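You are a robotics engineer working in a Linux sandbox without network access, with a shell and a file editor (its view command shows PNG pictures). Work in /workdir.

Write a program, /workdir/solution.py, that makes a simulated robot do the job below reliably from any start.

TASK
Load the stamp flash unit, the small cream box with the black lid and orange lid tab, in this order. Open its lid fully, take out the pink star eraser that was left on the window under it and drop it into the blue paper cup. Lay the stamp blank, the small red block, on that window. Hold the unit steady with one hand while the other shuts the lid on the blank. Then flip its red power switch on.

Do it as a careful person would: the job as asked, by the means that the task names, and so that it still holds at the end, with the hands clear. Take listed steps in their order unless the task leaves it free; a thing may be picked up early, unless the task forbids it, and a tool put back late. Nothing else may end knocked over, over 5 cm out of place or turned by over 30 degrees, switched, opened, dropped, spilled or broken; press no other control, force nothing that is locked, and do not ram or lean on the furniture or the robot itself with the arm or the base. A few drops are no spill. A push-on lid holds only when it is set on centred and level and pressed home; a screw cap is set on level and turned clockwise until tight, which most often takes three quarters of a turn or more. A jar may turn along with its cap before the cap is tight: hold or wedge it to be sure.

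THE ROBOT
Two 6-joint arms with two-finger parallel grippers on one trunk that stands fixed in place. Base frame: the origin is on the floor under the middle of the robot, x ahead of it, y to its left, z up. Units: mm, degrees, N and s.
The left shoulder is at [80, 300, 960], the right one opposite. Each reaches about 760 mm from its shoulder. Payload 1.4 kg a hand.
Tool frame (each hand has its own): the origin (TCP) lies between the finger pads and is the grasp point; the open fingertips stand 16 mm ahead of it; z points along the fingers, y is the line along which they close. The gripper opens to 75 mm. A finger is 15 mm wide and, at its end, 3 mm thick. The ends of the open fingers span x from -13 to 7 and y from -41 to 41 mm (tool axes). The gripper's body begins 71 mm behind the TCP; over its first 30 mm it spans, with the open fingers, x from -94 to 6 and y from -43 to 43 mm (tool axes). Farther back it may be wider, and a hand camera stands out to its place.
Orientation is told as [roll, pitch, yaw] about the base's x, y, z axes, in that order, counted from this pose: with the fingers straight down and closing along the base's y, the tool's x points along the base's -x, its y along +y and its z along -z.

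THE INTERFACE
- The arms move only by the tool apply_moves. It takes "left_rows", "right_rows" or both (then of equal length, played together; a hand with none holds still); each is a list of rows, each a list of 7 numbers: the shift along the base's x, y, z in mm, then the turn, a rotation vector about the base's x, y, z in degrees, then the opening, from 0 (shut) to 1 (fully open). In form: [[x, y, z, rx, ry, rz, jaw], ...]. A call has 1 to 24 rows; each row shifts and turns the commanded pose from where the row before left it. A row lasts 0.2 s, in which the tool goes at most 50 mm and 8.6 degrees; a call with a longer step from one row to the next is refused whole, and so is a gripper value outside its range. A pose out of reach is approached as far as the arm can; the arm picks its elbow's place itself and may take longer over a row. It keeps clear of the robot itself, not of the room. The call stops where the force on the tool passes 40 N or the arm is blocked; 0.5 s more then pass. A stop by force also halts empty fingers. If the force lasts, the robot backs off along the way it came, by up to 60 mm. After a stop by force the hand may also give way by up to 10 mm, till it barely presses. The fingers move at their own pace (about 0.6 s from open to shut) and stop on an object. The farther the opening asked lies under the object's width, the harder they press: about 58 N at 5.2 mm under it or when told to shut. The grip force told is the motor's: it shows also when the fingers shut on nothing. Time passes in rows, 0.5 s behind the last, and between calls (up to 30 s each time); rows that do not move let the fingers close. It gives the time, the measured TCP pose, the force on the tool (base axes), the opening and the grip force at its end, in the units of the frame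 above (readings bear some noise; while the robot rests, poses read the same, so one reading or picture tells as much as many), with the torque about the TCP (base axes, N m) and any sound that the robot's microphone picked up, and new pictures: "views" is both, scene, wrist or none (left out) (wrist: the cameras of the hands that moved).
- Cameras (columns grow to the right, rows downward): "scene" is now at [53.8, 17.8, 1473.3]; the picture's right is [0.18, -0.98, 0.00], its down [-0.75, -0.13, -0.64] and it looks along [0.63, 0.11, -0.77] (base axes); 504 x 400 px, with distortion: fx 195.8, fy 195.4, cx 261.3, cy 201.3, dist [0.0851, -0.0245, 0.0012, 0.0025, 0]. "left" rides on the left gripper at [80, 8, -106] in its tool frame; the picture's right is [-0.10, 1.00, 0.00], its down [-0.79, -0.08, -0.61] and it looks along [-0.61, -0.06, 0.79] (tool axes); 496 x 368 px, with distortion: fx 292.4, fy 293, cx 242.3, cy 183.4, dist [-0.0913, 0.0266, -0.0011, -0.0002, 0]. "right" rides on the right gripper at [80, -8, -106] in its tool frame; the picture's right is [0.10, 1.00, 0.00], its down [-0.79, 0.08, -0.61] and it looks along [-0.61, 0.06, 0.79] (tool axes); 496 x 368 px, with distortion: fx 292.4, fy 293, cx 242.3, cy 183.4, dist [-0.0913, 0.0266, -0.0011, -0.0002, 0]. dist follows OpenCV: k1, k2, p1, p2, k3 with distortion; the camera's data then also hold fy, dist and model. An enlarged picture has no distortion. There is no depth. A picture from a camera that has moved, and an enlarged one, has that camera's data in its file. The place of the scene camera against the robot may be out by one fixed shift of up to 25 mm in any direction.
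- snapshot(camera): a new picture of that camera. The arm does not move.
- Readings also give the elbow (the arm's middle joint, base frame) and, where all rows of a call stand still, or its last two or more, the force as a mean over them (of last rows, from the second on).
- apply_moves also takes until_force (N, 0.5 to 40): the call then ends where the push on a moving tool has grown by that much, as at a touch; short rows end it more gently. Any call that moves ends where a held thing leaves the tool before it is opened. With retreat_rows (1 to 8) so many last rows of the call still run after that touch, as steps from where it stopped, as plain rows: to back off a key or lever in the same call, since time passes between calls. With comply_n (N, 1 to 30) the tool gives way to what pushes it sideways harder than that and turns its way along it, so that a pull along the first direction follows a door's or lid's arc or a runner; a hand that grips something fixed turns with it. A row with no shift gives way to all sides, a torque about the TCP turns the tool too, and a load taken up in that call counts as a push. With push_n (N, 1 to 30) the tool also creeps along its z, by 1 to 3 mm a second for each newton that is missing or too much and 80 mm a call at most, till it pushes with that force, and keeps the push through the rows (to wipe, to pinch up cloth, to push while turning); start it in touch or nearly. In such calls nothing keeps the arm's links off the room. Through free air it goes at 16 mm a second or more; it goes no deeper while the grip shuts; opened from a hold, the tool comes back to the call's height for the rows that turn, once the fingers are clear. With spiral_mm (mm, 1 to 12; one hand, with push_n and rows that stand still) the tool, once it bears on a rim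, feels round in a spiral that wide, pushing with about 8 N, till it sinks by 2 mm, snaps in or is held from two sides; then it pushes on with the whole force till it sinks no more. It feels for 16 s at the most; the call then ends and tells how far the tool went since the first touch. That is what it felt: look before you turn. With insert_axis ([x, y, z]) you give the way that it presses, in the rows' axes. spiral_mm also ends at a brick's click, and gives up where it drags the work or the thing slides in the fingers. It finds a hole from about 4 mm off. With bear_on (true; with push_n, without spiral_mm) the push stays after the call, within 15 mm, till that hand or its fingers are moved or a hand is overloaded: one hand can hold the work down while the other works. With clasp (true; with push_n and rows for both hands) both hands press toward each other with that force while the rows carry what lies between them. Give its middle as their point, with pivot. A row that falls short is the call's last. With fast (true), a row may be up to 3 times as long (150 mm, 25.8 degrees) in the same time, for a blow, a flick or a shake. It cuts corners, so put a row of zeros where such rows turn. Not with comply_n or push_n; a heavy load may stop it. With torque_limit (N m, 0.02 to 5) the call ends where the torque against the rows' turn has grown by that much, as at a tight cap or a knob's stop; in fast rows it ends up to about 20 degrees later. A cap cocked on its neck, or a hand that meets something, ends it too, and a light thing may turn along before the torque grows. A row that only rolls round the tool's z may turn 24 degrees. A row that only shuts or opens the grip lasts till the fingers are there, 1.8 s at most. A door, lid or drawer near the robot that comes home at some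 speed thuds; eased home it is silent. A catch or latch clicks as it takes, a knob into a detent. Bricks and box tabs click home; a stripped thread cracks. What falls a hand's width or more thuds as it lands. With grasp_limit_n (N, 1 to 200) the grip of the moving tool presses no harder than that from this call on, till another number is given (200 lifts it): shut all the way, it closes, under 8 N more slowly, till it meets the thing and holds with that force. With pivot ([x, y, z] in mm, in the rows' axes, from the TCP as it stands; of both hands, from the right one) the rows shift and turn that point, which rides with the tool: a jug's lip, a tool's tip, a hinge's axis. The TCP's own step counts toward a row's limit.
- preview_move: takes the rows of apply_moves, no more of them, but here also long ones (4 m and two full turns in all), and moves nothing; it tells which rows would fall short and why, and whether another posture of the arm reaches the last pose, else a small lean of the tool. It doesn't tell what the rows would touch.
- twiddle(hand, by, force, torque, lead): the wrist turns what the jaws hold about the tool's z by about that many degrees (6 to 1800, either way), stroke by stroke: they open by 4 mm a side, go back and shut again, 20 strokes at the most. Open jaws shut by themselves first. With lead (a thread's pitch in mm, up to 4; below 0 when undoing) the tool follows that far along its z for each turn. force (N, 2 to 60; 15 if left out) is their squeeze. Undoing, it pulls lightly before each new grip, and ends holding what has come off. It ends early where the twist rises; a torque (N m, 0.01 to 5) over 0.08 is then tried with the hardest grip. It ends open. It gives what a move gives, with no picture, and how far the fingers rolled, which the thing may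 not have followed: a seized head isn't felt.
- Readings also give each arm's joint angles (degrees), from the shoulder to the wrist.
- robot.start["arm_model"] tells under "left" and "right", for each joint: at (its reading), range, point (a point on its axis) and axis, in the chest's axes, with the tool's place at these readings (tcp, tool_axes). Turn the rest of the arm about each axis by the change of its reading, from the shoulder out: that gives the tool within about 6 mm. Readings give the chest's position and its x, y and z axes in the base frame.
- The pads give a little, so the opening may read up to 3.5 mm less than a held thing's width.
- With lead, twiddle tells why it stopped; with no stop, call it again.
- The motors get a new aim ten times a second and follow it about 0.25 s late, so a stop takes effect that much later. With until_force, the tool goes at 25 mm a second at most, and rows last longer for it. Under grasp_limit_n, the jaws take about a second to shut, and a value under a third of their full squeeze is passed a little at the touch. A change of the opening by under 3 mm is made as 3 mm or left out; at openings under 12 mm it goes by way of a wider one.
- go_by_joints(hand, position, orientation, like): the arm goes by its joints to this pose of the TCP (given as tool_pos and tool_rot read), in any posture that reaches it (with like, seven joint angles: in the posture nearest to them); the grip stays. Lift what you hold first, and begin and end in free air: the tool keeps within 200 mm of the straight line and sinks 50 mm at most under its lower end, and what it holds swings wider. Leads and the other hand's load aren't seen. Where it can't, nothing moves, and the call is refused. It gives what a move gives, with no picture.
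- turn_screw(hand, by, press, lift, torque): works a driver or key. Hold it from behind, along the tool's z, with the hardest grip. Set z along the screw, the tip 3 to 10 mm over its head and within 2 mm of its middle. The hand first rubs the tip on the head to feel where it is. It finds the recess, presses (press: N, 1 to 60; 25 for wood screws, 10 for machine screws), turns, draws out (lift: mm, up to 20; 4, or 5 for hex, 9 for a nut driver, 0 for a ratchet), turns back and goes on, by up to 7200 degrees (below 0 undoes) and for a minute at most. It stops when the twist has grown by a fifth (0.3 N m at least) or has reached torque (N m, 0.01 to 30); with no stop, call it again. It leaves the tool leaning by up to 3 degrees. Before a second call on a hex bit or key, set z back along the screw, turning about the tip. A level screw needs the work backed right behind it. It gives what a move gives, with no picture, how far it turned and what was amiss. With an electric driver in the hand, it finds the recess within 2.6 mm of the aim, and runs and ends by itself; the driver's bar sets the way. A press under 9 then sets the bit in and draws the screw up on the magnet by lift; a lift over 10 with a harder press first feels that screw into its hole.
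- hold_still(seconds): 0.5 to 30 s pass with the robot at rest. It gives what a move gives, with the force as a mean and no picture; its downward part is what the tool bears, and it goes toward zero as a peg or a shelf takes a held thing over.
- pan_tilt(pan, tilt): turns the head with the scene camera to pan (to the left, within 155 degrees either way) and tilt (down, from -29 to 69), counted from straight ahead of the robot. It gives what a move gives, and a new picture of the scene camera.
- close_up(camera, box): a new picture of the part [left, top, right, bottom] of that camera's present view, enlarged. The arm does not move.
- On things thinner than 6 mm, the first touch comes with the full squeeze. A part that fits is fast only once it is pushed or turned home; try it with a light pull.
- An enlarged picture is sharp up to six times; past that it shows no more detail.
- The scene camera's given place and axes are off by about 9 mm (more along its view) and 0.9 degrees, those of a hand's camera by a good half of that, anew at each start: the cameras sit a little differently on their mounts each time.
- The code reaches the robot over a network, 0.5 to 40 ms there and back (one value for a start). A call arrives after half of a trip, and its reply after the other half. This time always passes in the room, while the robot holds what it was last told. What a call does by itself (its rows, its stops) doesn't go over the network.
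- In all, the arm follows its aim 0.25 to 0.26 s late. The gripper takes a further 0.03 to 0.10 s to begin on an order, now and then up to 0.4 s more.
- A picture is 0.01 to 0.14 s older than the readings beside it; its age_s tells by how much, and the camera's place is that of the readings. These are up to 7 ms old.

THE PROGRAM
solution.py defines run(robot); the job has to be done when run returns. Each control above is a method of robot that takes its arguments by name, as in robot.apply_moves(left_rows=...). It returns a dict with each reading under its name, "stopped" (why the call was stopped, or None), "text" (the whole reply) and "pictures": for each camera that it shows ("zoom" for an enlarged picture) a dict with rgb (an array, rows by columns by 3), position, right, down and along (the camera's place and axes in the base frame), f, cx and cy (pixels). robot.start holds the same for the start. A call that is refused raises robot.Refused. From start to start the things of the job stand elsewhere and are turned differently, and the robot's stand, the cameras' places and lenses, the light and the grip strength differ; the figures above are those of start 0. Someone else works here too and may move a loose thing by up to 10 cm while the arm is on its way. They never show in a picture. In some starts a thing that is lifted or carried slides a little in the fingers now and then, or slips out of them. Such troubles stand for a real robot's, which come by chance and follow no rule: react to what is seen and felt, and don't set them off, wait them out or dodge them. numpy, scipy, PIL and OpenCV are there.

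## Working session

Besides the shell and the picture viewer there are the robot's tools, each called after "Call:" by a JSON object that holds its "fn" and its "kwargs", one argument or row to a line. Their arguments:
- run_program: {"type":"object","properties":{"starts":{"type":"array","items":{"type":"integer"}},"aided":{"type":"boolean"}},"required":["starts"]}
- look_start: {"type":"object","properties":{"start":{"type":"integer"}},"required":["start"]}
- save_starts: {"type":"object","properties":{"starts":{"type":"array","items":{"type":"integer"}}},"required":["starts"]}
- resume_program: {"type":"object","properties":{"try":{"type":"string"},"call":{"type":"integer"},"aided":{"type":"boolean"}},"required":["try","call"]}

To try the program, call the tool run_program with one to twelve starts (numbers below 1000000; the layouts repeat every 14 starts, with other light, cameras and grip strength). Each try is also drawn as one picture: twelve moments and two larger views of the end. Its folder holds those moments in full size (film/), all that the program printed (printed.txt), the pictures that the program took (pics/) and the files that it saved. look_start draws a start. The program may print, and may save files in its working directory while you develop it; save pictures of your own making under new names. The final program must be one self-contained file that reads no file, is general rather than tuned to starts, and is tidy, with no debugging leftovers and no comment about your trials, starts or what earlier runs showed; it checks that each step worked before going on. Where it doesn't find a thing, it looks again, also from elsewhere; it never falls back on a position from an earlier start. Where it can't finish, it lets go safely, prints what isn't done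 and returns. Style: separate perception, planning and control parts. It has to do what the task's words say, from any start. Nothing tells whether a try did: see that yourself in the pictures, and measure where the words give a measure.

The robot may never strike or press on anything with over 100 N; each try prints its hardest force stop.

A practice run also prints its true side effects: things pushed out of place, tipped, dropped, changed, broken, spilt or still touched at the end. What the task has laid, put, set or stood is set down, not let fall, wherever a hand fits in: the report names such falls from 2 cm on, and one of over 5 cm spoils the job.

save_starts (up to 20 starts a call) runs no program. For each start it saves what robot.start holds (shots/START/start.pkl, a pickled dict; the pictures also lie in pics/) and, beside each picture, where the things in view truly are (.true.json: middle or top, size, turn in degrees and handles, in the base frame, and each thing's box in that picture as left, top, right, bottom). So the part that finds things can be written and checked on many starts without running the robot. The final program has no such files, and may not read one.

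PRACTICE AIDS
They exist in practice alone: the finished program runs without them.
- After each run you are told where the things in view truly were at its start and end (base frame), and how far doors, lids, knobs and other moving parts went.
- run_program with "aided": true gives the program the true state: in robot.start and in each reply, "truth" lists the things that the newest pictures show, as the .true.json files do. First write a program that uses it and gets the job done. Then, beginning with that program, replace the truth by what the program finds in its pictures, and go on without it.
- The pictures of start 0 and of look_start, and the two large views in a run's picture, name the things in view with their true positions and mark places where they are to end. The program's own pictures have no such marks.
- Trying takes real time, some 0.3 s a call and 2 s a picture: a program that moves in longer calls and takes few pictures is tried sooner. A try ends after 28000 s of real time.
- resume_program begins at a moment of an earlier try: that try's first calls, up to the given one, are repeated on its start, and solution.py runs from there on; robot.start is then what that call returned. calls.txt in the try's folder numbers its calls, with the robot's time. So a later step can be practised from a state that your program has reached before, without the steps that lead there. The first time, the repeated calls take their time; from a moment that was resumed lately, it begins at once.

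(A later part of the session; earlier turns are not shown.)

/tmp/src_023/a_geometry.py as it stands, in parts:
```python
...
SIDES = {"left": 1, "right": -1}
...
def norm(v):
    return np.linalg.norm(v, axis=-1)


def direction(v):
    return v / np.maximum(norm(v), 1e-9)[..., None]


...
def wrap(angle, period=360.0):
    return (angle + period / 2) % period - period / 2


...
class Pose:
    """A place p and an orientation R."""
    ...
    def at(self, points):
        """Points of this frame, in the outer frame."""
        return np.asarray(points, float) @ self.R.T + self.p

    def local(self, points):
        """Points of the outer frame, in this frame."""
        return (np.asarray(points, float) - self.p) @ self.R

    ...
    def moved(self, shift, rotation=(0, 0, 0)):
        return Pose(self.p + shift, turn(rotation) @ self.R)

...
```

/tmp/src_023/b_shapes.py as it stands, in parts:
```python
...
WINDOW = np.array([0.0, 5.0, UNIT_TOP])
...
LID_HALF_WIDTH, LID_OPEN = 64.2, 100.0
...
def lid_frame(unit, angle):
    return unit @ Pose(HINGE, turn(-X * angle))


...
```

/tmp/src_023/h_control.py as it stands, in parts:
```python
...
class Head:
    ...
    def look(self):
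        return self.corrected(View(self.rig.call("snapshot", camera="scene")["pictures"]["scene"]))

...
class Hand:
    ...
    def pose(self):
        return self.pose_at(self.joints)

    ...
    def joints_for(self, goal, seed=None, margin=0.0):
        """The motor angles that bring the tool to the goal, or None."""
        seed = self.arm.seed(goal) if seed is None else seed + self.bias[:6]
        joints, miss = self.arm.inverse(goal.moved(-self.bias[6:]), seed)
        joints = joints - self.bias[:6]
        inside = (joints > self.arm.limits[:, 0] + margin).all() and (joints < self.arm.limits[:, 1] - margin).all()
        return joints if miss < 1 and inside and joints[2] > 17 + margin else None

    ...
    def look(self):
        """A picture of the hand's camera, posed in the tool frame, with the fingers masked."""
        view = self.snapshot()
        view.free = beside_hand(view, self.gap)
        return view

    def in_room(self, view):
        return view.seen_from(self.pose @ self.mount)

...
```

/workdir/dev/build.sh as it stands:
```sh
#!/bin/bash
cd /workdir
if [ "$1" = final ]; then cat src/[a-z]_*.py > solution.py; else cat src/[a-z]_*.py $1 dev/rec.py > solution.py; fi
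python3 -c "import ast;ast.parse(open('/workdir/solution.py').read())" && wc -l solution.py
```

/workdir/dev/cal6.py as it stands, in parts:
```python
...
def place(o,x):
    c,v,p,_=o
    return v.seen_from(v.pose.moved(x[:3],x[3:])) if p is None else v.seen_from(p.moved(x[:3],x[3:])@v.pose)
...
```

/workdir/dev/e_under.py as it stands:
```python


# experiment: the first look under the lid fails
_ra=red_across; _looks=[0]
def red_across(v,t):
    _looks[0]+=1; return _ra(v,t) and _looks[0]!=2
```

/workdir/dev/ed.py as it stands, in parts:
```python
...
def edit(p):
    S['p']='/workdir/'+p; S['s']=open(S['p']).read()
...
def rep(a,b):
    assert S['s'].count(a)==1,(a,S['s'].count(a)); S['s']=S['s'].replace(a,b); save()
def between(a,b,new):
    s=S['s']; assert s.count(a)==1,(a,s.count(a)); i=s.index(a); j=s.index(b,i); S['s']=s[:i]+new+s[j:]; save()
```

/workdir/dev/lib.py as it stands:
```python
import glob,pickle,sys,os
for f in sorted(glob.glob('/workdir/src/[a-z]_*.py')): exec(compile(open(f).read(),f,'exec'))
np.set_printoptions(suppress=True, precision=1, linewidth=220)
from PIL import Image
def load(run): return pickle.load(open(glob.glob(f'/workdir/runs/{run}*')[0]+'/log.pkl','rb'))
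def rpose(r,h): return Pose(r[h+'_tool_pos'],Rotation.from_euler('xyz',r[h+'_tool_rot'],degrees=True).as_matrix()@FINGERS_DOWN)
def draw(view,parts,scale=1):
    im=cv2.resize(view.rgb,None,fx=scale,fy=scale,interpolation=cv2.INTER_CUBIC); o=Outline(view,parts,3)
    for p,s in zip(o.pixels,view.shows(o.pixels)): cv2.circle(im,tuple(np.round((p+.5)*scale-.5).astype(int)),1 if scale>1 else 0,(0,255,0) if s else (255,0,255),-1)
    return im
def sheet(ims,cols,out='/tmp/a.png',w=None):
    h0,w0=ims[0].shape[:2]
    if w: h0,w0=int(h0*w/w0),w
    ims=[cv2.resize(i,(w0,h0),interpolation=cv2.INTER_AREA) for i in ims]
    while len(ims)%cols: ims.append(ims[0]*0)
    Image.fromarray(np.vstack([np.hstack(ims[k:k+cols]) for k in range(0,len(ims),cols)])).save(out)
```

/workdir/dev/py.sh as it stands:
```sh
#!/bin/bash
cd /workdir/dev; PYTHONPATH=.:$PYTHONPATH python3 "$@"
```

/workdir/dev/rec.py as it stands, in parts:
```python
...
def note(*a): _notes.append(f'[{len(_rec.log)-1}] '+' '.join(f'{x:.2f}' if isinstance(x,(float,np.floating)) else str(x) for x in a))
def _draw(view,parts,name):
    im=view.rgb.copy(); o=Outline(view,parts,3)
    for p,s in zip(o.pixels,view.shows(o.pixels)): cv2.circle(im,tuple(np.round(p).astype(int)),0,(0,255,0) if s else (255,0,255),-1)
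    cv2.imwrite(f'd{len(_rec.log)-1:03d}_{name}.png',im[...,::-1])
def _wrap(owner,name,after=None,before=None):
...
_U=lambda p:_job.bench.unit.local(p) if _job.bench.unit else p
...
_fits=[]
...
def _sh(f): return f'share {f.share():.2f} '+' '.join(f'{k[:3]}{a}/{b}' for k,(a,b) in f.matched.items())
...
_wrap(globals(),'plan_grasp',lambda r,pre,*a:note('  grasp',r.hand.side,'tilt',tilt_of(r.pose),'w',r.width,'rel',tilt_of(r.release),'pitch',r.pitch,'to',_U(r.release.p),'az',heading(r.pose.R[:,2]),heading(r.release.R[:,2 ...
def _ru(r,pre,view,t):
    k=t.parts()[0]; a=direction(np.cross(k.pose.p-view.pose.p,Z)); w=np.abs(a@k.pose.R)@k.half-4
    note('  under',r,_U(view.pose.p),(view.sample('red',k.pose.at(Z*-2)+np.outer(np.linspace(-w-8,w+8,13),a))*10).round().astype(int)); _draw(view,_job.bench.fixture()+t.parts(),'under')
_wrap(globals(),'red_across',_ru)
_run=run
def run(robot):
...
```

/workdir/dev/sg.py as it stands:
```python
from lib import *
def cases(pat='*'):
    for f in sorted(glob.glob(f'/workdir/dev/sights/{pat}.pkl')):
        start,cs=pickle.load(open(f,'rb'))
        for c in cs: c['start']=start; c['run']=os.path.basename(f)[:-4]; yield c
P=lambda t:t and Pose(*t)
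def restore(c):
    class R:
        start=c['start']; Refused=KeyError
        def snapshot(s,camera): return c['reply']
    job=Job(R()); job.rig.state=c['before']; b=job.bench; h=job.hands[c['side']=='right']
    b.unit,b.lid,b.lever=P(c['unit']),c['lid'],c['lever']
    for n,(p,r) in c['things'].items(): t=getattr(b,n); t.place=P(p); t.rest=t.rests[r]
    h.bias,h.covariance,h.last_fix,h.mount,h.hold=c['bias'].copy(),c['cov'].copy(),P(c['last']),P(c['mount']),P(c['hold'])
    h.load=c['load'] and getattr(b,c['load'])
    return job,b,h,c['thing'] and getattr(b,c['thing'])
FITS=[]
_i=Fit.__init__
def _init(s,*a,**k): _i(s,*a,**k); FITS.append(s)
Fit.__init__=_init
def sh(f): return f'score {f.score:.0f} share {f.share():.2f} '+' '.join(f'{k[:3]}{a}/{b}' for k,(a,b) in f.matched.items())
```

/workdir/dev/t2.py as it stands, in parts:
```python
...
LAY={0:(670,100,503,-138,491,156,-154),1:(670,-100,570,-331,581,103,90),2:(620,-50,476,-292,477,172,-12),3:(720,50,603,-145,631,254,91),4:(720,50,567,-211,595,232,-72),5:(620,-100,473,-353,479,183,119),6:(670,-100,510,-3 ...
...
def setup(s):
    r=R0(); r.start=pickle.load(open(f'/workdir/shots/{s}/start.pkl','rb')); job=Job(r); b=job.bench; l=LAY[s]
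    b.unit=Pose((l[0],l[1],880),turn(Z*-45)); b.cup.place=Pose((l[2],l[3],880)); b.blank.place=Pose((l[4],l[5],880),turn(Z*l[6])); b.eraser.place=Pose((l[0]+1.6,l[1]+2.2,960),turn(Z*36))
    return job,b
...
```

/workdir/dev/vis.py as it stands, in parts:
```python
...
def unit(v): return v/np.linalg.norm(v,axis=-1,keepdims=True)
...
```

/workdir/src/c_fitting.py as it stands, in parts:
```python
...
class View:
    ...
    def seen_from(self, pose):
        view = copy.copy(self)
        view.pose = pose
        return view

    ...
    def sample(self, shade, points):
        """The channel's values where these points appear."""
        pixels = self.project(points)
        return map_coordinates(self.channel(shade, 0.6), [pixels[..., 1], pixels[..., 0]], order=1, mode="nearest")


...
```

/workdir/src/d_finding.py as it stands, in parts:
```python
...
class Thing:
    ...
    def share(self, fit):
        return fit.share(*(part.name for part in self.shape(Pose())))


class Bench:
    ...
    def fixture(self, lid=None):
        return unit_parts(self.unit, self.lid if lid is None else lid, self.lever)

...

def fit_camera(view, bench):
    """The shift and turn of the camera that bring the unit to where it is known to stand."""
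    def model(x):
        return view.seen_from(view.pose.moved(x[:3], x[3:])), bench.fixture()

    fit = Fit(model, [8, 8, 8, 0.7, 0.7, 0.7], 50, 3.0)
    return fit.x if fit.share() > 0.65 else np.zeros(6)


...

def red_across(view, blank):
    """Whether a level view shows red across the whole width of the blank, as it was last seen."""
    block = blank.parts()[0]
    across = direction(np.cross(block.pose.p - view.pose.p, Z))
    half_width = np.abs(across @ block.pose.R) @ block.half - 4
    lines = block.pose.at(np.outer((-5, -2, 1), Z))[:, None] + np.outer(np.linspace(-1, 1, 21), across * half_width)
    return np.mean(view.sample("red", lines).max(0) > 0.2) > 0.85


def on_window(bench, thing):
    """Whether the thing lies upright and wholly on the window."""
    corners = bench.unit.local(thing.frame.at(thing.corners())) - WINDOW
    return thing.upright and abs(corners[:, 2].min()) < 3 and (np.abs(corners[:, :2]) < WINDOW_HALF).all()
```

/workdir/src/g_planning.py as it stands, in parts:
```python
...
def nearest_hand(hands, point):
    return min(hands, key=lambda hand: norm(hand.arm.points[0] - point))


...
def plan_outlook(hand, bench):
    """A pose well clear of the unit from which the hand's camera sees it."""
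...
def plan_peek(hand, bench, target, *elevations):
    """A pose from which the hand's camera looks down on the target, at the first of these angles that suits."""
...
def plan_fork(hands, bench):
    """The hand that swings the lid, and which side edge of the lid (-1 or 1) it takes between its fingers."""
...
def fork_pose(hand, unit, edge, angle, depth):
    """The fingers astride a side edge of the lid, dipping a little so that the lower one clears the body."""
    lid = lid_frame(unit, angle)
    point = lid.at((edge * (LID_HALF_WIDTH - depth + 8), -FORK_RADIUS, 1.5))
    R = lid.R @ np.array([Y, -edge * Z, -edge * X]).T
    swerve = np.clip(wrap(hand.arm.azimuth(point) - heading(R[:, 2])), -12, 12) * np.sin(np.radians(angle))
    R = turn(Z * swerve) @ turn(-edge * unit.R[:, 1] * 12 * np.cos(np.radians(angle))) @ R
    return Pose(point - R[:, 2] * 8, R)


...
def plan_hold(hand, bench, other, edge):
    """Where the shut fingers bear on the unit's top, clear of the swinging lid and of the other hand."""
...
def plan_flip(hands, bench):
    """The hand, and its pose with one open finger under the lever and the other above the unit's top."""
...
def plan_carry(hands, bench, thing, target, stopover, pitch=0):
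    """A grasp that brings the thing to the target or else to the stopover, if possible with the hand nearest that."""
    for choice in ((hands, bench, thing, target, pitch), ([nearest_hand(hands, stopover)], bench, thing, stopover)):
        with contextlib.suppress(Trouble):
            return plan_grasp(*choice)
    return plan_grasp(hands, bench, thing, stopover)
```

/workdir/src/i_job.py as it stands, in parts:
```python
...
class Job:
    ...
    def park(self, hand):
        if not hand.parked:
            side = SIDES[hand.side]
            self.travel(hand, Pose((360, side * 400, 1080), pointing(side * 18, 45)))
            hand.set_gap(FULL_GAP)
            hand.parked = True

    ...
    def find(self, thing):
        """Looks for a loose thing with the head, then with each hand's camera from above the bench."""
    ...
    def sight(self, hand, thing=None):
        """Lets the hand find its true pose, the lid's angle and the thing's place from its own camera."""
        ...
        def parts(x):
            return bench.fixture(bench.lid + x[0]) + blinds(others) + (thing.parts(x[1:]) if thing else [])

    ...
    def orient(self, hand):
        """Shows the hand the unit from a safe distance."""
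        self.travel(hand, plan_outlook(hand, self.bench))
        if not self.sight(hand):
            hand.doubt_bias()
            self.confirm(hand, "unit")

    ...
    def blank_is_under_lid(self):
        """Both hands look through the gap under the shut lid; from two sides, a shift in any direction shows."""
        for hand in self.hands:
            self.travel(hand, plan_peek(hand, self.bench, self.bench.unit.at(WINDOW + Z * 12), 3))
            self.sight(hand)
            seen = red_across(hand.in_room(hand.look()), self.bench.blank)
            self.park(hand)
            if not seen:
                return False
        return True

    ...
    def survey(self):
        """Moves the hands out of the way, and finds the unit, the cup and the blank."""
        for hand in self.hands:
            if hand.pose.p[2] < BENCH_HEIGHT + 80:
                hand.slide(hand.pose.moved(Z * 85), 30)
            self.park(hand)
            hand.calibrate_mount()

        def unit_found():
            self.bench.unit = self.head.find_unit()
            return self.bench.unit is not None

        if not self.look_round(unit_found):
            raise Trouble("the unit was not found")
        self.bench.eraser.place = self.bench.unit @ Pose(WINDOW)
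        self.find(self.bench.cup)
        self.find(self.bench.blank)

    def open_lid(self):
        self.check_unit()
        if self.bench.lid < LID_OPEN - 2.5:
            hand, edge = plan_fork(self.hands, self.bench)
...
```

```bash
cd /workdir; cat > /tmp/y.py <<'E'
from t2 import *
for s in (3,1,0):
    job,b=setup(s); h=job.hands[0]; u0=b.unit
    for dx in (0,8,16,24,32):
        b.unit=u0.moved((dx,0,0))
        row=[]
        for a in (0,50,105):
            for dd in (-45,17):
                p=fork_pose(h,b.unit,-1,a,dd); j=h.joints_for(p)
                row.append('--' if j is None else f'{j[2]:.0f}')
        print(s,dx,row, h.arm.limits[2])
E
dev/py.sh /tmp/y.py; grep -h "^\[1[01]\]   unit" runs/02[3-9]_*/notes.txt runs/030*/notes.txt | cut -c1-70 | head -50
```

```text
3 0 ['112', '96', '94', '76', '70', '46'] [  2. 175.]
3 8 ['110', '93', '92', '73', '67', '39'] [  2. 175.]
3 16 ['107', '90', '89', '70', '63', '30'] [  2. 175.]
3 24 ['105', '88', '87', '66', '59', '--'] [  2. 175.]
3 32 ['103', '85', '84', '63', '54', '--'] [  2. 175.]
1 0 ['108', '88', '92', '71', '83', '60'] [  2. 175.]
1 8 ['106', '86', '90', '68', '80', '55'] [  2. 175.]
1 16 ['104', '83', '88', '65', '77', '51'] [  2. 175.]
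1 24 ['102', '81', '86', '61', '74', '45'] [  2. 175.]
1 32 ['100', '78', '83', '58', '71', '39'] [  2. 175.]
0 0 ['127', '114', '110', '96', '88', '73'] [  2. 175.]
0 8 ['125', '112', '108', '94', '85', '69'] [  2. 175.]
0 16 ['123', '110', '105', '91', '82', '66'] [  2. 175.]
0 24 ['121', '107', '103', '89', '79', '62'] [  2. 175.]
0 32 ['119', '105', '101', '86', '76', '58'] [  2. 175.]
[11]   unit (array([628.1, -59.3, 881.1]), np.float64(-45.9)) [  0.   
[11]   unit (array([708.4,  35. , 880.9]), np.float64(-45.6)) [ 0.   0
[11]   unit (array([722.6,  59.1, 881.7]), np.float64(-44.5)) [  0.   
[11]   unit (array([ 633.2, -120.4,  878.5]), np.float64(-45.1)) [ 0. 
[11]   unit (array([ 649.9, -104.6,  879.7]), np.float64(-45.6)) [ 0. 
[11]   unit (array([656.2, -39.2, 881.9]), np.float64(-45.0)) [  0.   
[11]   unit (array([742.7,  76.4, 880.7]), np.float64(-44.5)) [ 0.   0
[11]   unit (array([601.6,  44.3, 880. ]), np.float64(-44.4)) [ 0.   0
[11]   unit (array([610.4, -60.2, 879.7]), np.float64(-45.7)) [ 0.   0
[11]   unit (array([668.8, -29.6, 881.1]), np.float64(-44.4)) [  0.   
[11]   unit (array([667.2, -87.4, 880.4]), np.float64(-45.3)) [ 0.   0
[11]   unit (array([620.3,  47.7, 879.8]), np.float64(-44.6)) [ 0.   0
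[11]   unit (array([708.6,  35.1, 880.9]), np.float64(-45.6)) [ 0.   0
[11]   unit (array([722.5,  59.2, 881.7]), np.float64(-44.5)) [  0.   
[11]   unit (array([667.1, -87.4, 880.4]), np.float64(-45.3)) [ 0.   0
[11]   unit (array([615.1, -84.2, 880.7]), np.float64(-44.9)) [ 0.   0
[11]   unit (array([615. , -84.2, 880.7]), np.float64(-44.9)) [ 0.   0
[11]   unit (array([725.2,  38.1, 880.5]), np.float64(-46.0)) [ 0.   0
[11]   unit (array([733.4,  22.6, 879.6]), np.float64(-45.2)) [ 0.   0
[11]   unit (array([ 632.2, -115. ,  879.8]), np.float64(-45.2)) [ 0. 
[11]   unit (array([677. , -84.8, 879.8]), np.float64(-44.1)) [ 0.   0
[11]   unit (array([592.3,  49.1, 881.8]), np.float64(-44.6)) [  0.   
[11]   unit (array([604.7, -40.2, 881.7]), np.float64(-45.6)) [  0.   
[11]   unit (array([648.5, -56.8, 880.9]), np.float64(-44.7)) [ 0.   0
[11]   unit (array([614.5,  28.5, 880.9]), np.float64(-45.0)) [ 0.   0
[11]   unit (array([615. , -84.2, 880.7]), np.float64(-44.9)) [ 0.   0
[11]   unit (array([691.5, -95.1, 879.4]), np.float64(-45.1)) [ 0.   0
[11]   unit (array([685. , -67.4, 880.2]), np.float64(-45.2)) [ 0.   0
[11]   unit (array([659.8, -90.3, 880.4]), np.float64(-45.4)) [ 0.   0
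[11]   unit (array([744.4,  44.2, 879.3]), np.float64(-45.6)) [ 0.   0
```

```bash
cd /workdir; (time dev/py.sh harvest.py 027 028 030) 2>&1 | tail -18; cat > /tmp/y.py <<'E'
from lib import *
for f in sorted(glob.glob('/workdir/runs/0[12]*/log.pkl')):
    s=int(f.split('start')[1].split('/')[0])
    if s%14 in (3,4,8) and int(f.split('/')[-2][:3])>=13:
        L=pickle.load(open(f,'rb'))
        o={}
        for h in ('left','right'):
            j=np.array([r[h+'_joint angles'][3] for n,k,r in L if h+'_joint angles' in r]); o[h]=(j.min(),int(j.argmin()))
        print(f.split('/')[-2],o)
E
dev/py.sh /tmp/y.py
```

```text
/workdir/runs/027_start213 213 214 22
/workdir/runs/027_start214 223 224 25
/workdir/runs/027_start215 208 209 22
/workdir/runs/027_start216 212 213 22
/workdir/runs/027_start219 202 203 22
/workdir/runs/027_start220 197 198 22
/workdir/runs/027_start221 206 207 22
/workdir/runs/027_start223 211 212 22
/workdir/runs/028_start19 298 299 30
/workdir/runs/028_start6 305 306 30
/workdir/runs/030_start301 294 295 27
/workdir/runs/030_start306 305 306 27
/workdir/runs/030_start311 20 21 0

real	3m57.732s
user	7m45.656s
sys	0m1.639s
016_start17 {'left': (np.float64(43.1), 42), 'right': (np.float64(45.0), 85)}
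017_start18 {'left': (np.float64(35.7), 39), 'right': (np.float64(42.1), 112)}
017_start22 {'left': (np.float64(36.7), 47), 'right': (np.float64(39.2), 92)}
018_start32 {'left': (np.float64(33.0), 45), 'right': (np.float64(37.1), 121)}
019_start3 {'left': (np.float64(41.6), 44), 'right': (np.float64(77.1), 4)}
019_start4 {'left': (np.float64(32.4), 46), 'right': (np.float64(40.9), 129)}
020_start3 {'left': (np.float64(46.9), 29), 'right': (np.float64(77.1), 4)}
021_start3 {'left': (np.float64(42.0), 45), 'right': (np.float64(41.9), 133)}
023_start101 {'left': (np.float64(42.0), 8), 'right': (np.float64(52.1), 120)}
023_start102 {'left': (np.float64(33.6), 43), 'right': (np.float64(77.4), 4)}
023_start106 {'left': (np.float64(37.3), 44), 'right': (np.float64(41.2), 82)}
024_start101 {'left': (np.float64(39.2), 8), 'right': (np.float64(50.7), 137)}
024_start102 {'left': (np.float64(35.2), 42), 'right': (np.float64(39.2), 88)}
027_start213 {'left': (np.float64(42.7), 29), 'right': (np.float64(44.7), 88)}
027_start214 {'left': (np.float64(25.6), 81), 'right': (np.float64(37.8), 135)}
```

```bash
cd /workdir; cat > /tmp/e.py <<'E'
from ed import *
edit('src/g_planning.py')
rep('''    """The fingers astride a side edge of the lid, dipping a little so that the lower one clears the body."""
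''','''    """The fingers astride a side edge of the lid, dipping a little so that the lower one clears the body.

    At the end of the arm's reach they go less deep.
    """
''')
rep('''    return Pose(point - R[:, 2] * 8, R)
''','''    poses = [Pose(point - R[:, 2] * back, R) for back in (8, 11, 14, 17)]
    return next((pose for pose in poses if hand.joints_for(pose, margin=5) is not None), poses[-1])
''')
edit('src/d_finding.py')
rep('''def fit_camera(view, bench):''','''def fit_camera(view, bench, least_share=0.65):''')
rep('''    return fit.x if fit.share() > 0.65 else np.zeros(6)''','''    return fit.x if fit.share() > least_share else np.zeros(6)''')
between('def red_across(','def on_window(','''def blank_in_gap(view, bench):
    """Whether a level view under the shut lid shows red across the blank's width, about where it was laid."""
    error, block, slack = fit_camera(view, bench, 0.3), bench.blank.parts()[0], 9
    view = view.seen_from(view.pose.moved(error[:3], error[3:]))
    across = direction(np.cross(block.pose.p - view.pose.p, Z))
    half_width = int(np.abs(across @ block.pose.R) @ block.half - 4)
    offsets = np.outer(np.arange(-half_width - slack, half_width + slack + 1), across)
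    red = view.sample("red", block.pose.at(np.outer((-5, -2, 1), Z))[:, None] + offsets).max(0) > 0.2
    return max(red[start:start + 2 * half_width + 1].mean() for start in range(2 * slack + 1)) > 0.9


''')
edit('src/i_job.py')
rep('''            self.sight(hand)
            seen = red_across(hand.in_room(hand.look()), self.bench.blank)
''','''            seen = blank_in_gap(hand.in_room(hand.look()), self.bench)
''')
rep('''        """Moves the hands out of the way, and finds the unit, the cup and the blank."""''',
'''        """Moves the hands out of the way, finds the unit, the cup and the blank, and shows each hand the unit."""''')
rep('''        self.find(self.bench.cup)
        self.find(self.bench.blank)
''','''        self.find(self.bench.cup)
        self.find(self.bench.blank)
        for hand in self.hands:
            self.orient(hand)
            self.park(hand)
''')
edit('dev/rec.py')
between('def _ru(','_run=run','''def _ru(r,pre,view,b):
    f=_fits[-1]; note('  under',r,_U(view.pose.p),f.x,_sh(f)); _draw(view.seen_from(view.pose.moved(f.x[:3],f.x[3:])),b.fixture()+b.blank.parts(),'under')
_wrap(globals(),'blank_in_gap',_ru)
''')
E
dev/py.sh /tmp/e.py; sed -i 's/red_across/blank_in_gap/g' dev/e_under.py
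cat > /tmp/y.py <<'E'
from sg import *
from multiprocessing import Pool
def one(f):
    out=[]; rng=np.random.default_rng(0)
    for c in cases(f):
        if c['caller']!='blank_is_under_lid': continue
        job,b,h,t=restore(c); v=h.in_room(h.look()); p0=b.blank.place
        ok=blank_in_gap(v,b); f_=FITS[-1]
        x=f_.x.copy(); v2=v.seen_from(v.pose.moved(x[:3],x[3:]))
        a=direction(np.cross(p0.p-v.pose.p,Z)); res=''
        import lib; fc=blank_in_gap.__globals__['fit_camera']; blank_in_gap.__globals__['fit_camera']=lambda *a:np.zeros(6)
        for d in range(-30,31,3):
            b.blank.place=p0.moved(a*d); res+='#' if blank_in_gap(v2,b) else '.'
        blank_in_gap.__globals__['fit_camera']=fc; b.blank.place=p0
        pert=''.join('#' if blank_in_gap(v.seen_from(v.pose.moved(rng.normal(size=3)*5,rng.normal(size=3)*1.0)),b) else '.' for _ in range(4))
        out.append(f"{c['run']} {c['side'][0]} {ok} {res} {pert} share {f_.share():.2f} x {x}")
    return out
print(*sum(Pool(2).map(one,[os.path.basename(f)[:-4] for f in sorted(glob.glob('sights/0[23][0789]*.pkl'))],1),[]),sep='\n')
E
dev/py.sh /tmp/y.py
```

```text
027_start213 l True ....############..... #### share 0.60 x [-1.5  5.4  0.1  0.2 -0.3  0.3]
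027_start213 r True .....###########..... #### share 0.55 x [ 1.4 -2.5  3.8 -0.8  0.3  0.5]
027_start213 l True ....############..... #### share 0.58 x [-0.8  0.2 -1.  -0.1 -0.3  0.1]
027_start213 r True .....###########..... #### share 0.58 x [-0.3  1.6  1.1 -0.2  0.3  0.5]
027_start214 l True ....############..... #### share 0.62 x [-1.8  4.2  0.4  0.2 -0.1  0.3]
027_start214 r True .....###########..... #### share 0.68 x [ 1.2 -1.9  0.7  0.  -0.3 -0.1]
027_start214 l True .....###########..... #### share 0.58 x [-0.1  1.1  1.  -0.1  0.2 -0.2]
027_start214 r True .....###########..... #### share 0.66 x [-0.4  1.6 -0.2  0.2  0.1  0.3]
027_start215 l True .....##########...... #### share 0.54 x [2.1 2.7 2.3 0.4 0.3 0.1]
027_start215 r True .....###########..... #### share 0.60 x [-0.5 -0.5  0.4 -0.3 -0.2 -0.2]
027_start215 l True .....###########..... #### share 0.65 x [-0.5  0.9  0.1 -0.1  0.1  0.1]
027_start215 r True .....###########..... #### share 0.62 x [-2.   0.  -0.8 -0.2  0.1  0.2]
027_start216 l True ......###########.... #### share 0.56 x [ 2.8  6.3  1.   0.3 -0.4 -0.2]
027_start216 r True ....############..... #### share 0.62 x [-0.6 -0.8  1.4 -0.5 -0.2 -0.3]
027_start216 l True .....###########..... #### share 0.57 x [ 0.9 -1.1 -0.9 -0.1 -0.2  0.4]
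027_start216 r True ....############..... #### share 0.63 x [-3.   2.3  0.8 -0.2  0.3 -0.1]
027_start219 l True .....###########..... #### share 0.56 x [-2.5  4.9 -1.2  0.5 -0.   1.5]
027_start219 r True .....###########..... #### share 0.70 x [ 0.4 -0.5  0.5 -0.  -0.3 -0.3]
027_start219 l True .....###########..... #### share 0.57 x [-0.4 -0.7  0.6 -0.   0.1  0.3]
027_start219 r True .....###########..... #### share 0.69 x [-3.   3.7  1.2 -0.1  0.6 -0.5]
027_start220 l True .....##########...... #### share 0.60 x [ 0.5  2.   0.9 -0.  -0.1  0.1]
027_start220 r True ....############..... #### share 0.64 x [ 0.4 -0.6  0.7 -0.1 -0.3 -0.2]
027_start220 l True .....###########..... #### share 0.57 x [ 0.3  1.6  1.9  0.1  0.4 -0.2]
027_start220 r True .....###########..... #### share 0.60 x [-1.4  1.1 -0.6  0.4 -0.3  0.1]
027_start221 l True .....###########..... #### share 0.56 x [ 0.   5.8  0.1  0.5 -0.1  0.5]
027_start221 r True ....############..... #### share 0.66 x [-2.  -2.3  1.6 -0.4 -0.4 -0.2]
027_start221 l True ......##########..... #### share 0.57 x [ 0.5 -0.9  0.3  0.3  0.1  0.3]
027_start221 r True ....############..... #### share 0.64 x [-5.5 -0.2  3.6 -0.9  0.3 -0.5]
027_start223 l True .....###########..... #### share 0.53 x [0.2 3.8 2.1 0.5 0.5 0.1]
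027_start223 r True .....###########..... #### share 0.66 x [ 1.2 -0.8  1.7 -0.3  0.1 -0.1]
027_start223 l True .....###########..... #### share 0.52 x [ 0.4  2.2  0.1 -0.1 -0.  -0.3]
027_start223 r True .....###########..... #### share 0.70 x [-1.1 -0.5  1.7 -0.1  0.5  0.7]
028_start19 l True ......#########...... #### share 0.53 x [2.7 4.6 3.5 0.5 0.3 0.4]
028_start19 r True ....############..... #### share 0.56 x [-0.   0.3  1.2 -0.6 -0.2 -0.3]
028_start19 l True ......#########...... #### share 0.55 x [2.8 5.3 3.4 0.6 0.3 0.3]
028_start19 r True ....############..... #### share 0.56 x [-1.5 -1.3  2.1 -0.6  0.  -0.1]
028_start19 l True ......##########..... #### share 0.59 x [-0.3 -0.4  0.1  0.3 -0.  -0.1]
028_start19 r True ....############..... #### share 0.60 x [-1.8  1.4 -0.3  0.  -0.2 -0.2]
028_start6 l True .....###########..... #### share 0.54 x [ 1.1  6.9  1.3  0.4 -0.4  0.3]
028_start6 r True ....############..... #### share 0.63 x [ 0.8 -0.9  2.2 -0.6  0.  -0.1]
028_start6 l True .....###########..... #### share 0.62 x [ 0.8  6.3 -0.8  0.2 -0.4  0. ]
028_start6 r True ....############..... #### share 0.66 x [-1.1 -2.4  0.8 -0.6 -0.4 -0.1]
028_start6 l True .....###########..... #### share 0.59 x [ 0.1  0.6  0.5  0.2  0.1 -0.2]
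028_start6 r True ....############..... #### share 0.64 x [-1.5  0.4  0.1 -0.5 -0.   0.1]
030_start301 l True .....##########...... #### share 0.46 x [ 1.9  7.9  1.9  0.3 -0.2  0.7]
030_start301 l True .....##########...... #### share 0.57 x [ 0.9  4.3 -0.5  0.1  0.  -0.1]
030_start301 r True ....############..... #### share 0.60 x [ 0.1 -0.8  0.7 -0.2 -0.1 -0.2]
030_start306 l True ......##########..... #### share 0.46 x [ 3.8  6.   6.3  1.2  0.3 -0.1]
030_start306 l True ......##########..... #### share 0.48 x [ 1.9  7.4  1.   0.2 -0.5 -0.1]
030_start306 r True .....##########...... #### share 0.66 x [-0.9 -1.5  2.  -0.5 -0.1 -0.3]
```

```bash
cd /workdir; sed -i 's/bench.blank.parts()\[0\], 9$/bench.blank.parts()[0], 7/' src/d_finding.py; cat > dev/t15.py <<'E'
from sg import *
from t2 import LAY,setup,tr
from multiprocessing import Pool
import time
def biases():
    out=[]
    for f in sorted(glob.glob('sights/*.pkl')):
        run=os.path.basename(f)[:-4]; s=int(run.split('start')[1])%14; cs=list(cases(run)); o={}
        for side in SIDES:
            mine=[c for c in cs if c['side']==side]
            if len(mine)>2: o[side]=(mine[1]['bias'],mine[-1]['bias'],mine[1]['mount'])
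        if len(o)==2:
            u=cs[0]['unit']; out.append((run,u[0]-[LAY[s][0],LAY[s][1],880],wrap(Pose(*u).yaw+45),o))
    return out
def one(a):
    s,(run,du,dy,o),k=a; job,b=setup(s); H=job.hands; fails=[]; t0=time.time(); rng=np.random.default_rng(s*1000+k)
    for h in H: h.bias=o[h.side][k%2].copy(); h.mount=Pose(*o[h.side][2])
    b.unit=b.unit.moved(du,Z*dy)
    for t in (b.cup,b.blank,b.eraser): t.place=t.place.moved(du)
    b.eraser.place=b.eraser.place.moved(np.zeros(3),Z*rng.uniform(0,72))
    def T(name,f):
        try: return f()
        except Trouble as e: fails.append(f'{name}: {e}')
    for h in H: T('outlook',lambda:plan_outlook(h,b))
    r=T('fork',lambda:plan_fork(H,b)); info=''
    if r:
        h,edge=r; p=fork_pose(h,b.unit,edge,105,17); info+=f'depth {lid_frame(b.unit,105).local(p.at(Z*16))[0]+LID_HALF_WIDTH:.0f}'
    b.lid=100; mouth,stop=b.cup.place.at(Z*90),b.unit.at((-15,-55,80))
    g=T('eraser',lambda:plan_carry(H,b,b.eraser,mouth,stop))
    if g and np.allclose(g.release.p,stop): fails.append('eraser relay')
    b.eraser.place=None
    T('peek',lambda:plan_peek(nearest_hand(H,b.cup.place.p),b,b.cup.place.at(Z*30),70,64,58))
    g=T('blank',lambda:plan_carry(H,b,b.blank,b.unit.at(WINDOW),b.unit.p+[-160,200,0]))
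    if g and norm(g.release.p-b.unit.at(WINDOW))>1: fails.append('blank relay')
    b.blank.place=Pose(b.unit.at(WINDOW))
    if r: T('hold',lambda:plan_hold(H[1],b,h,edge))
    b.lid=0
    for hh in H: T('under '+hh.side,lambda:plan_peek(hh,b,b.unit.at(WINDOW+Z*12),3))
    T('flip',lambda:plan_flip(H,b))
    print(s,run,k,info,fails,f'{time.time()-t0:.0f}s',flush=True)
if __name__=='__main__':
    B=biases(); print(len(B))
    Pool(2).map(one,[(s,bb,k) for k,bb in enumerate(B) for s in (3,4,8,1,12,0,5,9,13,2,10,6,7,11)],1)
E
(dev/py.sh t15.py > /tmp/t15.txt 2>&1 &); sleep 240; head -40 /tmp/t15.txt
```

```text
37
3 017_start18 0 depth 17 [] 6s
4 017_start18 0 depth 17 [] 10s
8 017_start18 0 depth 17 [] 6s
1 017_start18 0 depth 17 [] 4s
12 017_start18 0 depth 17 [] 5s
0 017_start18 0 depth 17 [] 5s
5 017_start18 0 depth 17 [] 4s
13 017_start18 0 depth 17 [] 4s
9 017_start18 0 depth 17 [] 7s
2 017_start18 0 depth 17 [] 5s
10 017_start18 0 depth 17 [] 5s
6 017_start18 0 depth 17 [] 5s
7 017_start18 0 depth 17 [] 5s
11 017_start18 0 depth 17 [] 4s
3 017_start19 1 depth 17 [] 5s
4 017_start19 1 depth 17 [] 5s
8 017_start19 1 depth 17 [] 5s
1 017_start19 1 depth 17 [] 5s
12 017_start19 1 depth 17 [] 4s
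5 017_start19 1 depth 17 [] 4s
0 017_start19 1 depth 17 [] 8s
9 017_start19 1 depth 17 [] 4s
13 017_start19 1 depth 17 [] 5s
2 017_start19 1 depth 17 [] 5s
10 017_start19 1 depth 17 [] 4s
6 017_start19 1 depth 17 [] 4s
7 017_start19 1 depth 17 [] 7s
11 017_start19 1 depth 17 [] 5s
4 017_start21 2 depth 17 [] 5s
3 017_start21 2 depth 17 [] 8s
8 017_start21 2 depth 17 [] 5s
1 017_start21 2 depth 17 [] 7s
12 017_start21 2 depth 17 [] 6s
0 017_start21 2 depth 17 [] 6s
5 017_start21 2 depth 17 [] 4s
9 017_start21 2 depth 17 [] 5s
13 017_start21 2 depth 17 [] 7s
2 017_start21 2 depth 17 [] 5s
10 017_start21 2 depth 17 [] 8s
```

```bash
sleep 570; wc -l /tmp/t15.txt; grep -v "depth 17 \[\]" /tmp/t15.txt
```

```text
328 /tmp/t15.txt
37
```

```bash
sleep 570; wc -l /tmp/t15.txt; grep -v "depth 17 \[\]" /tmp/t15.txt
```

```text
519 /tmp/t15.txt
37
```

```bash
cd /workdir; dev/build.sh
```

```text
1809 solution.py
```

Call:
{"fn": "run_program", "kwargs": {
  "starts": [311,301,306]
}}

```text
start 311: the program ran to its end; ended at 379 s after 213 calls; force stops 0; side effects: none; picture: runs/031_start311/film.png
truly, at the start (base frame, mm): flash unit lid middle [733.0, 63.0, 991.0], turned to -0.0 degrees (shut 0.0, open 100.0); treat cup middle [603.0, -145.0, 915.0], turned 93.0 degrees; stamp blank middle [631.0, 254.0, 891.0], turned 91.0 degrees; stamp flash unit middle [720.0, 50.0, 931.0], turned -45.0 degrees; stamp flash unit power switch middle [597.0, 26.0, 916.0], turned to -0.0 degrees (shut 0.0, open 48.0); bunting flag middle [575.0, -320.0, 880.0], its own corners [[510.0, -265.0, 880.0], [510.0, -375.0, 880.0], [640.0, -375.0, 880.0], [640.0, -265.0, 880.0]], 100% lying open; sign pouch middle [574.0, 494.0, 882.0], turned -93.0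 degrees; sign pouch middle [570.0, 500.0, 881.0], turned -91.0 degrees; heat bench ribbon spool drawer middle [681.0, -248.0, 759.0], slid to 0.0 (shut 0.0, open 315.0); mini notebook drawer middle [681.0, 418.0, 759.0], slid to 0.0 (shut 0.0, open 315.0); bar tack machine power switch middle [687.0, -470.0, 984.0], turned to -0.0 degrees (shut 0.0, open 48.0); presser foot middle [760.0, -226.0, 995.0], slid to 30.0 (shut 0.0, open 30.0); stamp flash unit flash button middle [724.0, -45.0, 964.0], slid to -0.0 (shut 0.0, open 3.0)
truly, at the end (base frame, mm): flash unit lid middle [733.0, 63.0, 992.0], turned to 0.2 degrees (shut 0.0, open 100.0); treat cup middle [603.0, -145.0, 915.0], turned 93.0 degrees; stamp blank middle [725.0, 53.0, 971.0], turned 74.0 degrees; flash window top [722.0, 52.0, 960.0], turned -45.0 degrees; stamp flash unit middle [720.0, 50.0, 931.0], turned -45.0 degrees; stamp flash unit power switch middle [598.0, 27.0, 928.0], turned to 48.0 degrees (shut 0.0, open 48.0); bunting flag middle [575.0, -320.0, 880.0], its own corners [[510.0, -265.0, 880.0], [510.0, -375.0, 880.0], [640.0, -375.0, 880.0], [640.0, -265.0, 880.0]], 100% lying open; sign pouch middle [570.0, 500.0, 881.0], turned -91.0 degrees; sign pouch middle [574.0, 494.0, 882.0], turned -93.0 degrees; bar tack machine power switch middle [687.0, -470.0, 984.0], turned to -0.0 degrees (shut 0.0, open 48.0); bar tack machine sew button middle [682.0, -390.0, 934.0], slid to -0.0 (shut 0.0, open 3.0); laminator power switch middle [680.0, 525.0, 934.0], turned to -0.0 degrees (shut 0.0, open 48.0); thread reel middle [750.0, -390.0, 1154.0], turned -90.0 degrees; tacker handwheel middle [750.0, -523.0, 1085.0], turned to 0.0 degrees (shut 0.0, open 360.0); tacker needle bar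 middle [750.0, -255.0, 1026.0], slid to -0.0 (shut 0.0, open 40.0)
truly, parts that move: flash unit lid turns from 0 (shut) to 100 (open) degrees: -0 at the start, -0 to 100 on the way, 0.2 at the end; stamp flash unit power switch turns from 0 (shut) to 48 (open) degrees: -0 at the start, -0 to 48 on the way, 48 at the end; heat bench ribbon spool drawer slides from 0 (shut) to 315 (open) mm: 0 at the start, 0 to 0 on the way, 0 at the end; mini notebook drawer slides from 0 (shut) to 315 (open) mm: 0 at the start, 0 to 0 on the way, 0 at the end; bar tack machine power switch turns from 0 (shut) to 48 (open) degrees: -0 at the start, -0 to -0 on the way, -0 at the end; presser foot slides from 0 (shut) to 30 (open) mm: 30 at the start, 30 to 30 on the way, 30 at the end; stamp flash unit flash button slides from 0 (shut) to 3 (open) mm: -0 at the start, -0 to -0 on the way, -0 at the end; laminator power switch turns from 0 (shut) to 48 (open) degrees: -0 at the start, -0 to -0 on the way, -0 at the end
Done: the eraser is in the cup, the blank lies under the shut lid, and the unit is on.

start 301: the program ran to its end; ended at 358 s after 199 calls; force stops 0; side effects: none; picture: runs/031_start301/film.png
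truly, at the start (base frame, mm): flash unit lid middle [683.0, -37.0, 991.0], turned to -0.0 degrees (shut 0.0, open 100.0); treat cup middle [564.0, -260.0, 915.0], turned 105.0 degrees; stamp blank middle [598.0, 137.0, 891.0], turned -36.0 degrees; stamp flash unit middle [670.0, -50.0, 931.0], turned -45.0 degrees; stamp flash unit power switch middle [547.0, -74.0, 916.0], turned to -0.0 degrees (shut 0.0, open 48.0); sign pouch middle [524.0, 394.0, 882.0], turned -93.0 degrees; sign pouch middle [520.0, 400.0, 881.0], turned -91.0 degrees; bunting flag middle [525.0, -420.0, 880.0], its own corners [[460.0, -365.0, 880.0], [460.0, -475.0, 880.0], [590.0, -475.0, 880.0], [590.0, -365.0, 880.0]], 100% lying open; mini notebook drawer middle [631.0, 318.0, 759.0], slid to 0.0 (shut 0.0, open 315.0); heat bench ribbon spool drawer middle [631.0, -348.0, 759.0], slid to 0.0 (shut 0.0, open 315.0); stamp flash unit flash button middle [674.0, -145.0, 964.0], slid to -0.0 (shut 0.0, open 3.0); presser foot middle [710.0, -326.0, 995.0], slid to 30.0 (shut 0.0, open 30.0); bar tack machine power switch middle [637.0, -570.0, 984.0], turned to -0.0 degrees (shut 0.0, open 48.0); laminator middle [760.0, 390.0, 960.0], turned -90.0 degrees; thread reel middle [700.0, -490.0, 1154.0], turned -90.0 degrees
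truly, at the end (base frame, mm): flash unit lid middle [683.0, -37.0, 992.0], turned to 0.2 degrees (shut 0.0, open 100.0); treat cup middle [564.0, -260.0, 915.0], turned 105.0 degrees; stamp blank middle [676.0, -52.0, 971.0], turned -29.0 degrees; flash window top [672.0, -48.0, 960.0], turned -45.0 degrees; stamp flash unit middle [670.0, -50.0, 931.0], turned -45.0 degrees; stamp flash unit power switch middle [548.0, -73.0, 928.0], turned to 48.0 degrees (shut 0.0, open 48.0); sign pouch middle [520.0, 400.0, 881.0], turned -91.0 degrees; sign pouch middle [524.0, 394.0, 882.0], turned -93.0 degrees; bunting flag middle [525.0, -420.0, 880.0], its own corners [[460.0, -365.0, 880.0], [460.0, -475.0, 880.0], [590.0, -475.0, 880.0], [590.0, -365.0, 880.0]], 100% lying open; laminator power switch middle [630.0, 425.0, 934.0], turned to -0.0 degrees (shut 0.0, open 48.0); bar tack machine sew button middle [632.0, -490.0, 934.0], slid to -0.0 (shut 0.0, open 3.0); tacker needle bar middle [700.0, -355.0, 1026.0], slid to -0.0 (shut 0.0, open 40.0); bar tack machine power switch middle [637.0, -570.0, 984.0], turned to -0.0 degrees (shut 0.0, open 48.0); presser foot middle [710.0, -326.0, 995.0], slid to 30.0 (shut 0.0, open 30.0); thread reel middle [700.0, -490.0, 1154.0], turned -90.0 degrees; stamp flash unit flash button middle [674.0, -145.0, 964.0], slid to -0.0 (shut 0.0, open 3.0)
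truly, parts that move: flash unit lid turns from 0 (shut) to 100 (open) degrees: -0 at the start, -0 to 100 on the way, 0.2 at the end; stamp flash unit power switch turns from 0 (shut) to 48 (open) degrees: -0 at the start, -0 to 48 on the way, 48 at the end; mini notebook drawer slides from 0 (shut) to 315 (open) mm: 0 at the start, 0 to 0 on the way, 0 at the end; heat bench ribbon spool drawer slides from 0 (shut) to 315 (open) mm: 0 at the start, 0 to 0 on the way, 0 at the end; stamp flash unit flash button slides from 0 (shut) to 3 (open) mm: -0 at the start, -0 to -0 on the way, -0 at the end; presser foot slides from 0 (shut) to 30 (open) mm: 30 at the start, 30 to 30 on the way, 30 at the end; bar tack machine power switch turns from 0 (shut) to 48 (open) degrees: -0 at the start, -0 to -0 on the way, -0 at the end; laminator power switch turns from 0 (shut) to 48 (open) degrees: -0 at the start, -0 to -0 on the way, -0 at the end
Done: the eraser is in the cup, the blank lies under the shut lid, and the unit is on.

start 306: the program ran to its end; ended at 380 s after 219 calls; force stops 0; side effects: none; picture: runs/031_start306/film.png
truly, at the start (base frame, mm): flash unit lid middle [683.0, -87.0, 991.0], turned to -0.0 degrees (shut 0.0, open 100.0); treat cup middle [475.0, -279.0, 915.0], turned -2.0 degrees; stamp blank middle [573.0, 177.0, 891.0], turned -47.0 degrees; stamp flash unit middle [670.0, -100.0, 931.0], turned -45.0 degrees; stamp flash unit power switch middle [547.0, -124.0, 916.0], turned to -0.0 degrees (shut 0.0, open 48.0); sign pouch middle [520.0, 350.0, 881.0], turned -91.0 degrees; sign pouch middle [524.0, 344.0, 882.0], turned -93.0 degrees; mini notebook drawer middle [631.0, 268.0, 759.0], slid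 to 0.0 (shut 0.0, open 315.0); bunting flag middle [525.0, -470.0, 880.0], its own corners [[460.0, -415.0, 880.0], [460.0, -525.0, 880.0], [590.0, -525.0, 880.0], [590.0, -415.0, 880.0]], 100% lying open; heat bench ribbon spool drawer middle [631.0, -398.0, 759.0], slid to 0.0 (shut 0.0, open 315.0); laminator middle [760.0, 340.0, 960.0], turned -90.0 degrees; stamp flash unit flash button middle [674.0, -195.0, 964.0], slid to -0.0 (shut 0.0, open 3.0); bar tack machine sew button middle [632.0, -540.0, 934.0], slid to -0.0 (shut 0.0, open 3.0); presser foot middle [710.0, -376.0, 995.0], slid to 30.0 (shut 0.0, open 30.0)
truly, at the end (base frame, mm): flash unit lid middle [683.0, -87.0, 992.0], turned to 0.2 degrees (shut 0.0, open 100.0); treat cup middle [475.0, -279.0, 915.0], turned -2.0 degrees; stamp blank middle [672.0, -100.0, 971.0], turned -31.0 degrees; flash window top [672.0, -98.0, 960.0], turned -45.0 degrees; stamp flash unit middle [670.0, -100.0, 931.0], turned -45.0 degrees; stamp flash unit power switch middle [548.0, -123.0, 928.0], turned to 48.0 degrees (shut 0.0, open 48.0); sign pouch middle [520.0, 350.0, 881.0], turned -91.0 degrees; bunting flag middle [525.0, -470.0, 880.0], its own corners [[460.0, -415.0, 880.0], [460.0, -525.0, 880.0], [590.0, -525.0, 880.0], [590.0, -415.0, 880.0]], 100% lying open; sign pouch middle [524.0, 344.0, 882.0], turned -93.0 degrees; laminator power switch middle [630.0, 375.0, 934.0], turned to -0.0 degrees (shut 0.0, open 48.0); bar tack machine sew button middle [632.0, -540.0, 934.0], slid to -0.0 (shut 0.0, open 3.0); tacker needle bar middle [700.0, -405.0, 1026.0], slid to -0.0 (shut 0.0, open 40.0); presser foot middle [710.0, -376.0, 995.0], slid to 30.0 (shut 0.0, open 30.0); bar tack machine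 power switch middle [637.0, -620.0, 984.0], turned to -0.0 degrees (shut 0.0, open 48.0); thread reel middle [700.0, -540.0, 1154.0], turned -90.0 degrees; stamp flash unit flash button middle [674.0, -195.0, 964.0], slid to -0.0 (shut 0.0, open 3.0)
truly, parts that move: flash unit lid turns from 0 (shut) to 100 (open) degrees: -0 at the start, -0 to 100 on the way, 0.2 at the end; stamp flash unit power switch turns from 0 (shut) to 48 (open) degrees: -0 at the start, -0 to 48 on the way, 48 at the end; mini notebook drawer slides from 0 (shut) to 315 (open) mm: 0 at the start, 0 to 0 on the way, 0 at the end; heat bench ribbon spool drawer slides from 0 (shut) to 315 (open) mm: 0 at the start, 0 to 0 on the way, 0 at the end; stamp flash unit flash button slides from 0 (shut) to 3 (open) mm: -0 at the start, -0 to -0 on the way, -0 at the end; bar tack machine sew button slides from 0 (shut) to 3 (open) mm: -0 at the start, -0 to -0 on the way, -0 at the end; presser foot slides from 0 (shut) to 30 (open) mm: 30 at the start, 30 to 30 on the way, 30 at the end; laminator power switch turns from 0 (shut) to 48 (open) degrees: -0 at the start, -0 to -0 on the way, -0 at the end
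Done: the eraser is in the cup, the blank lies under the shut lid, and the unit is on.
```

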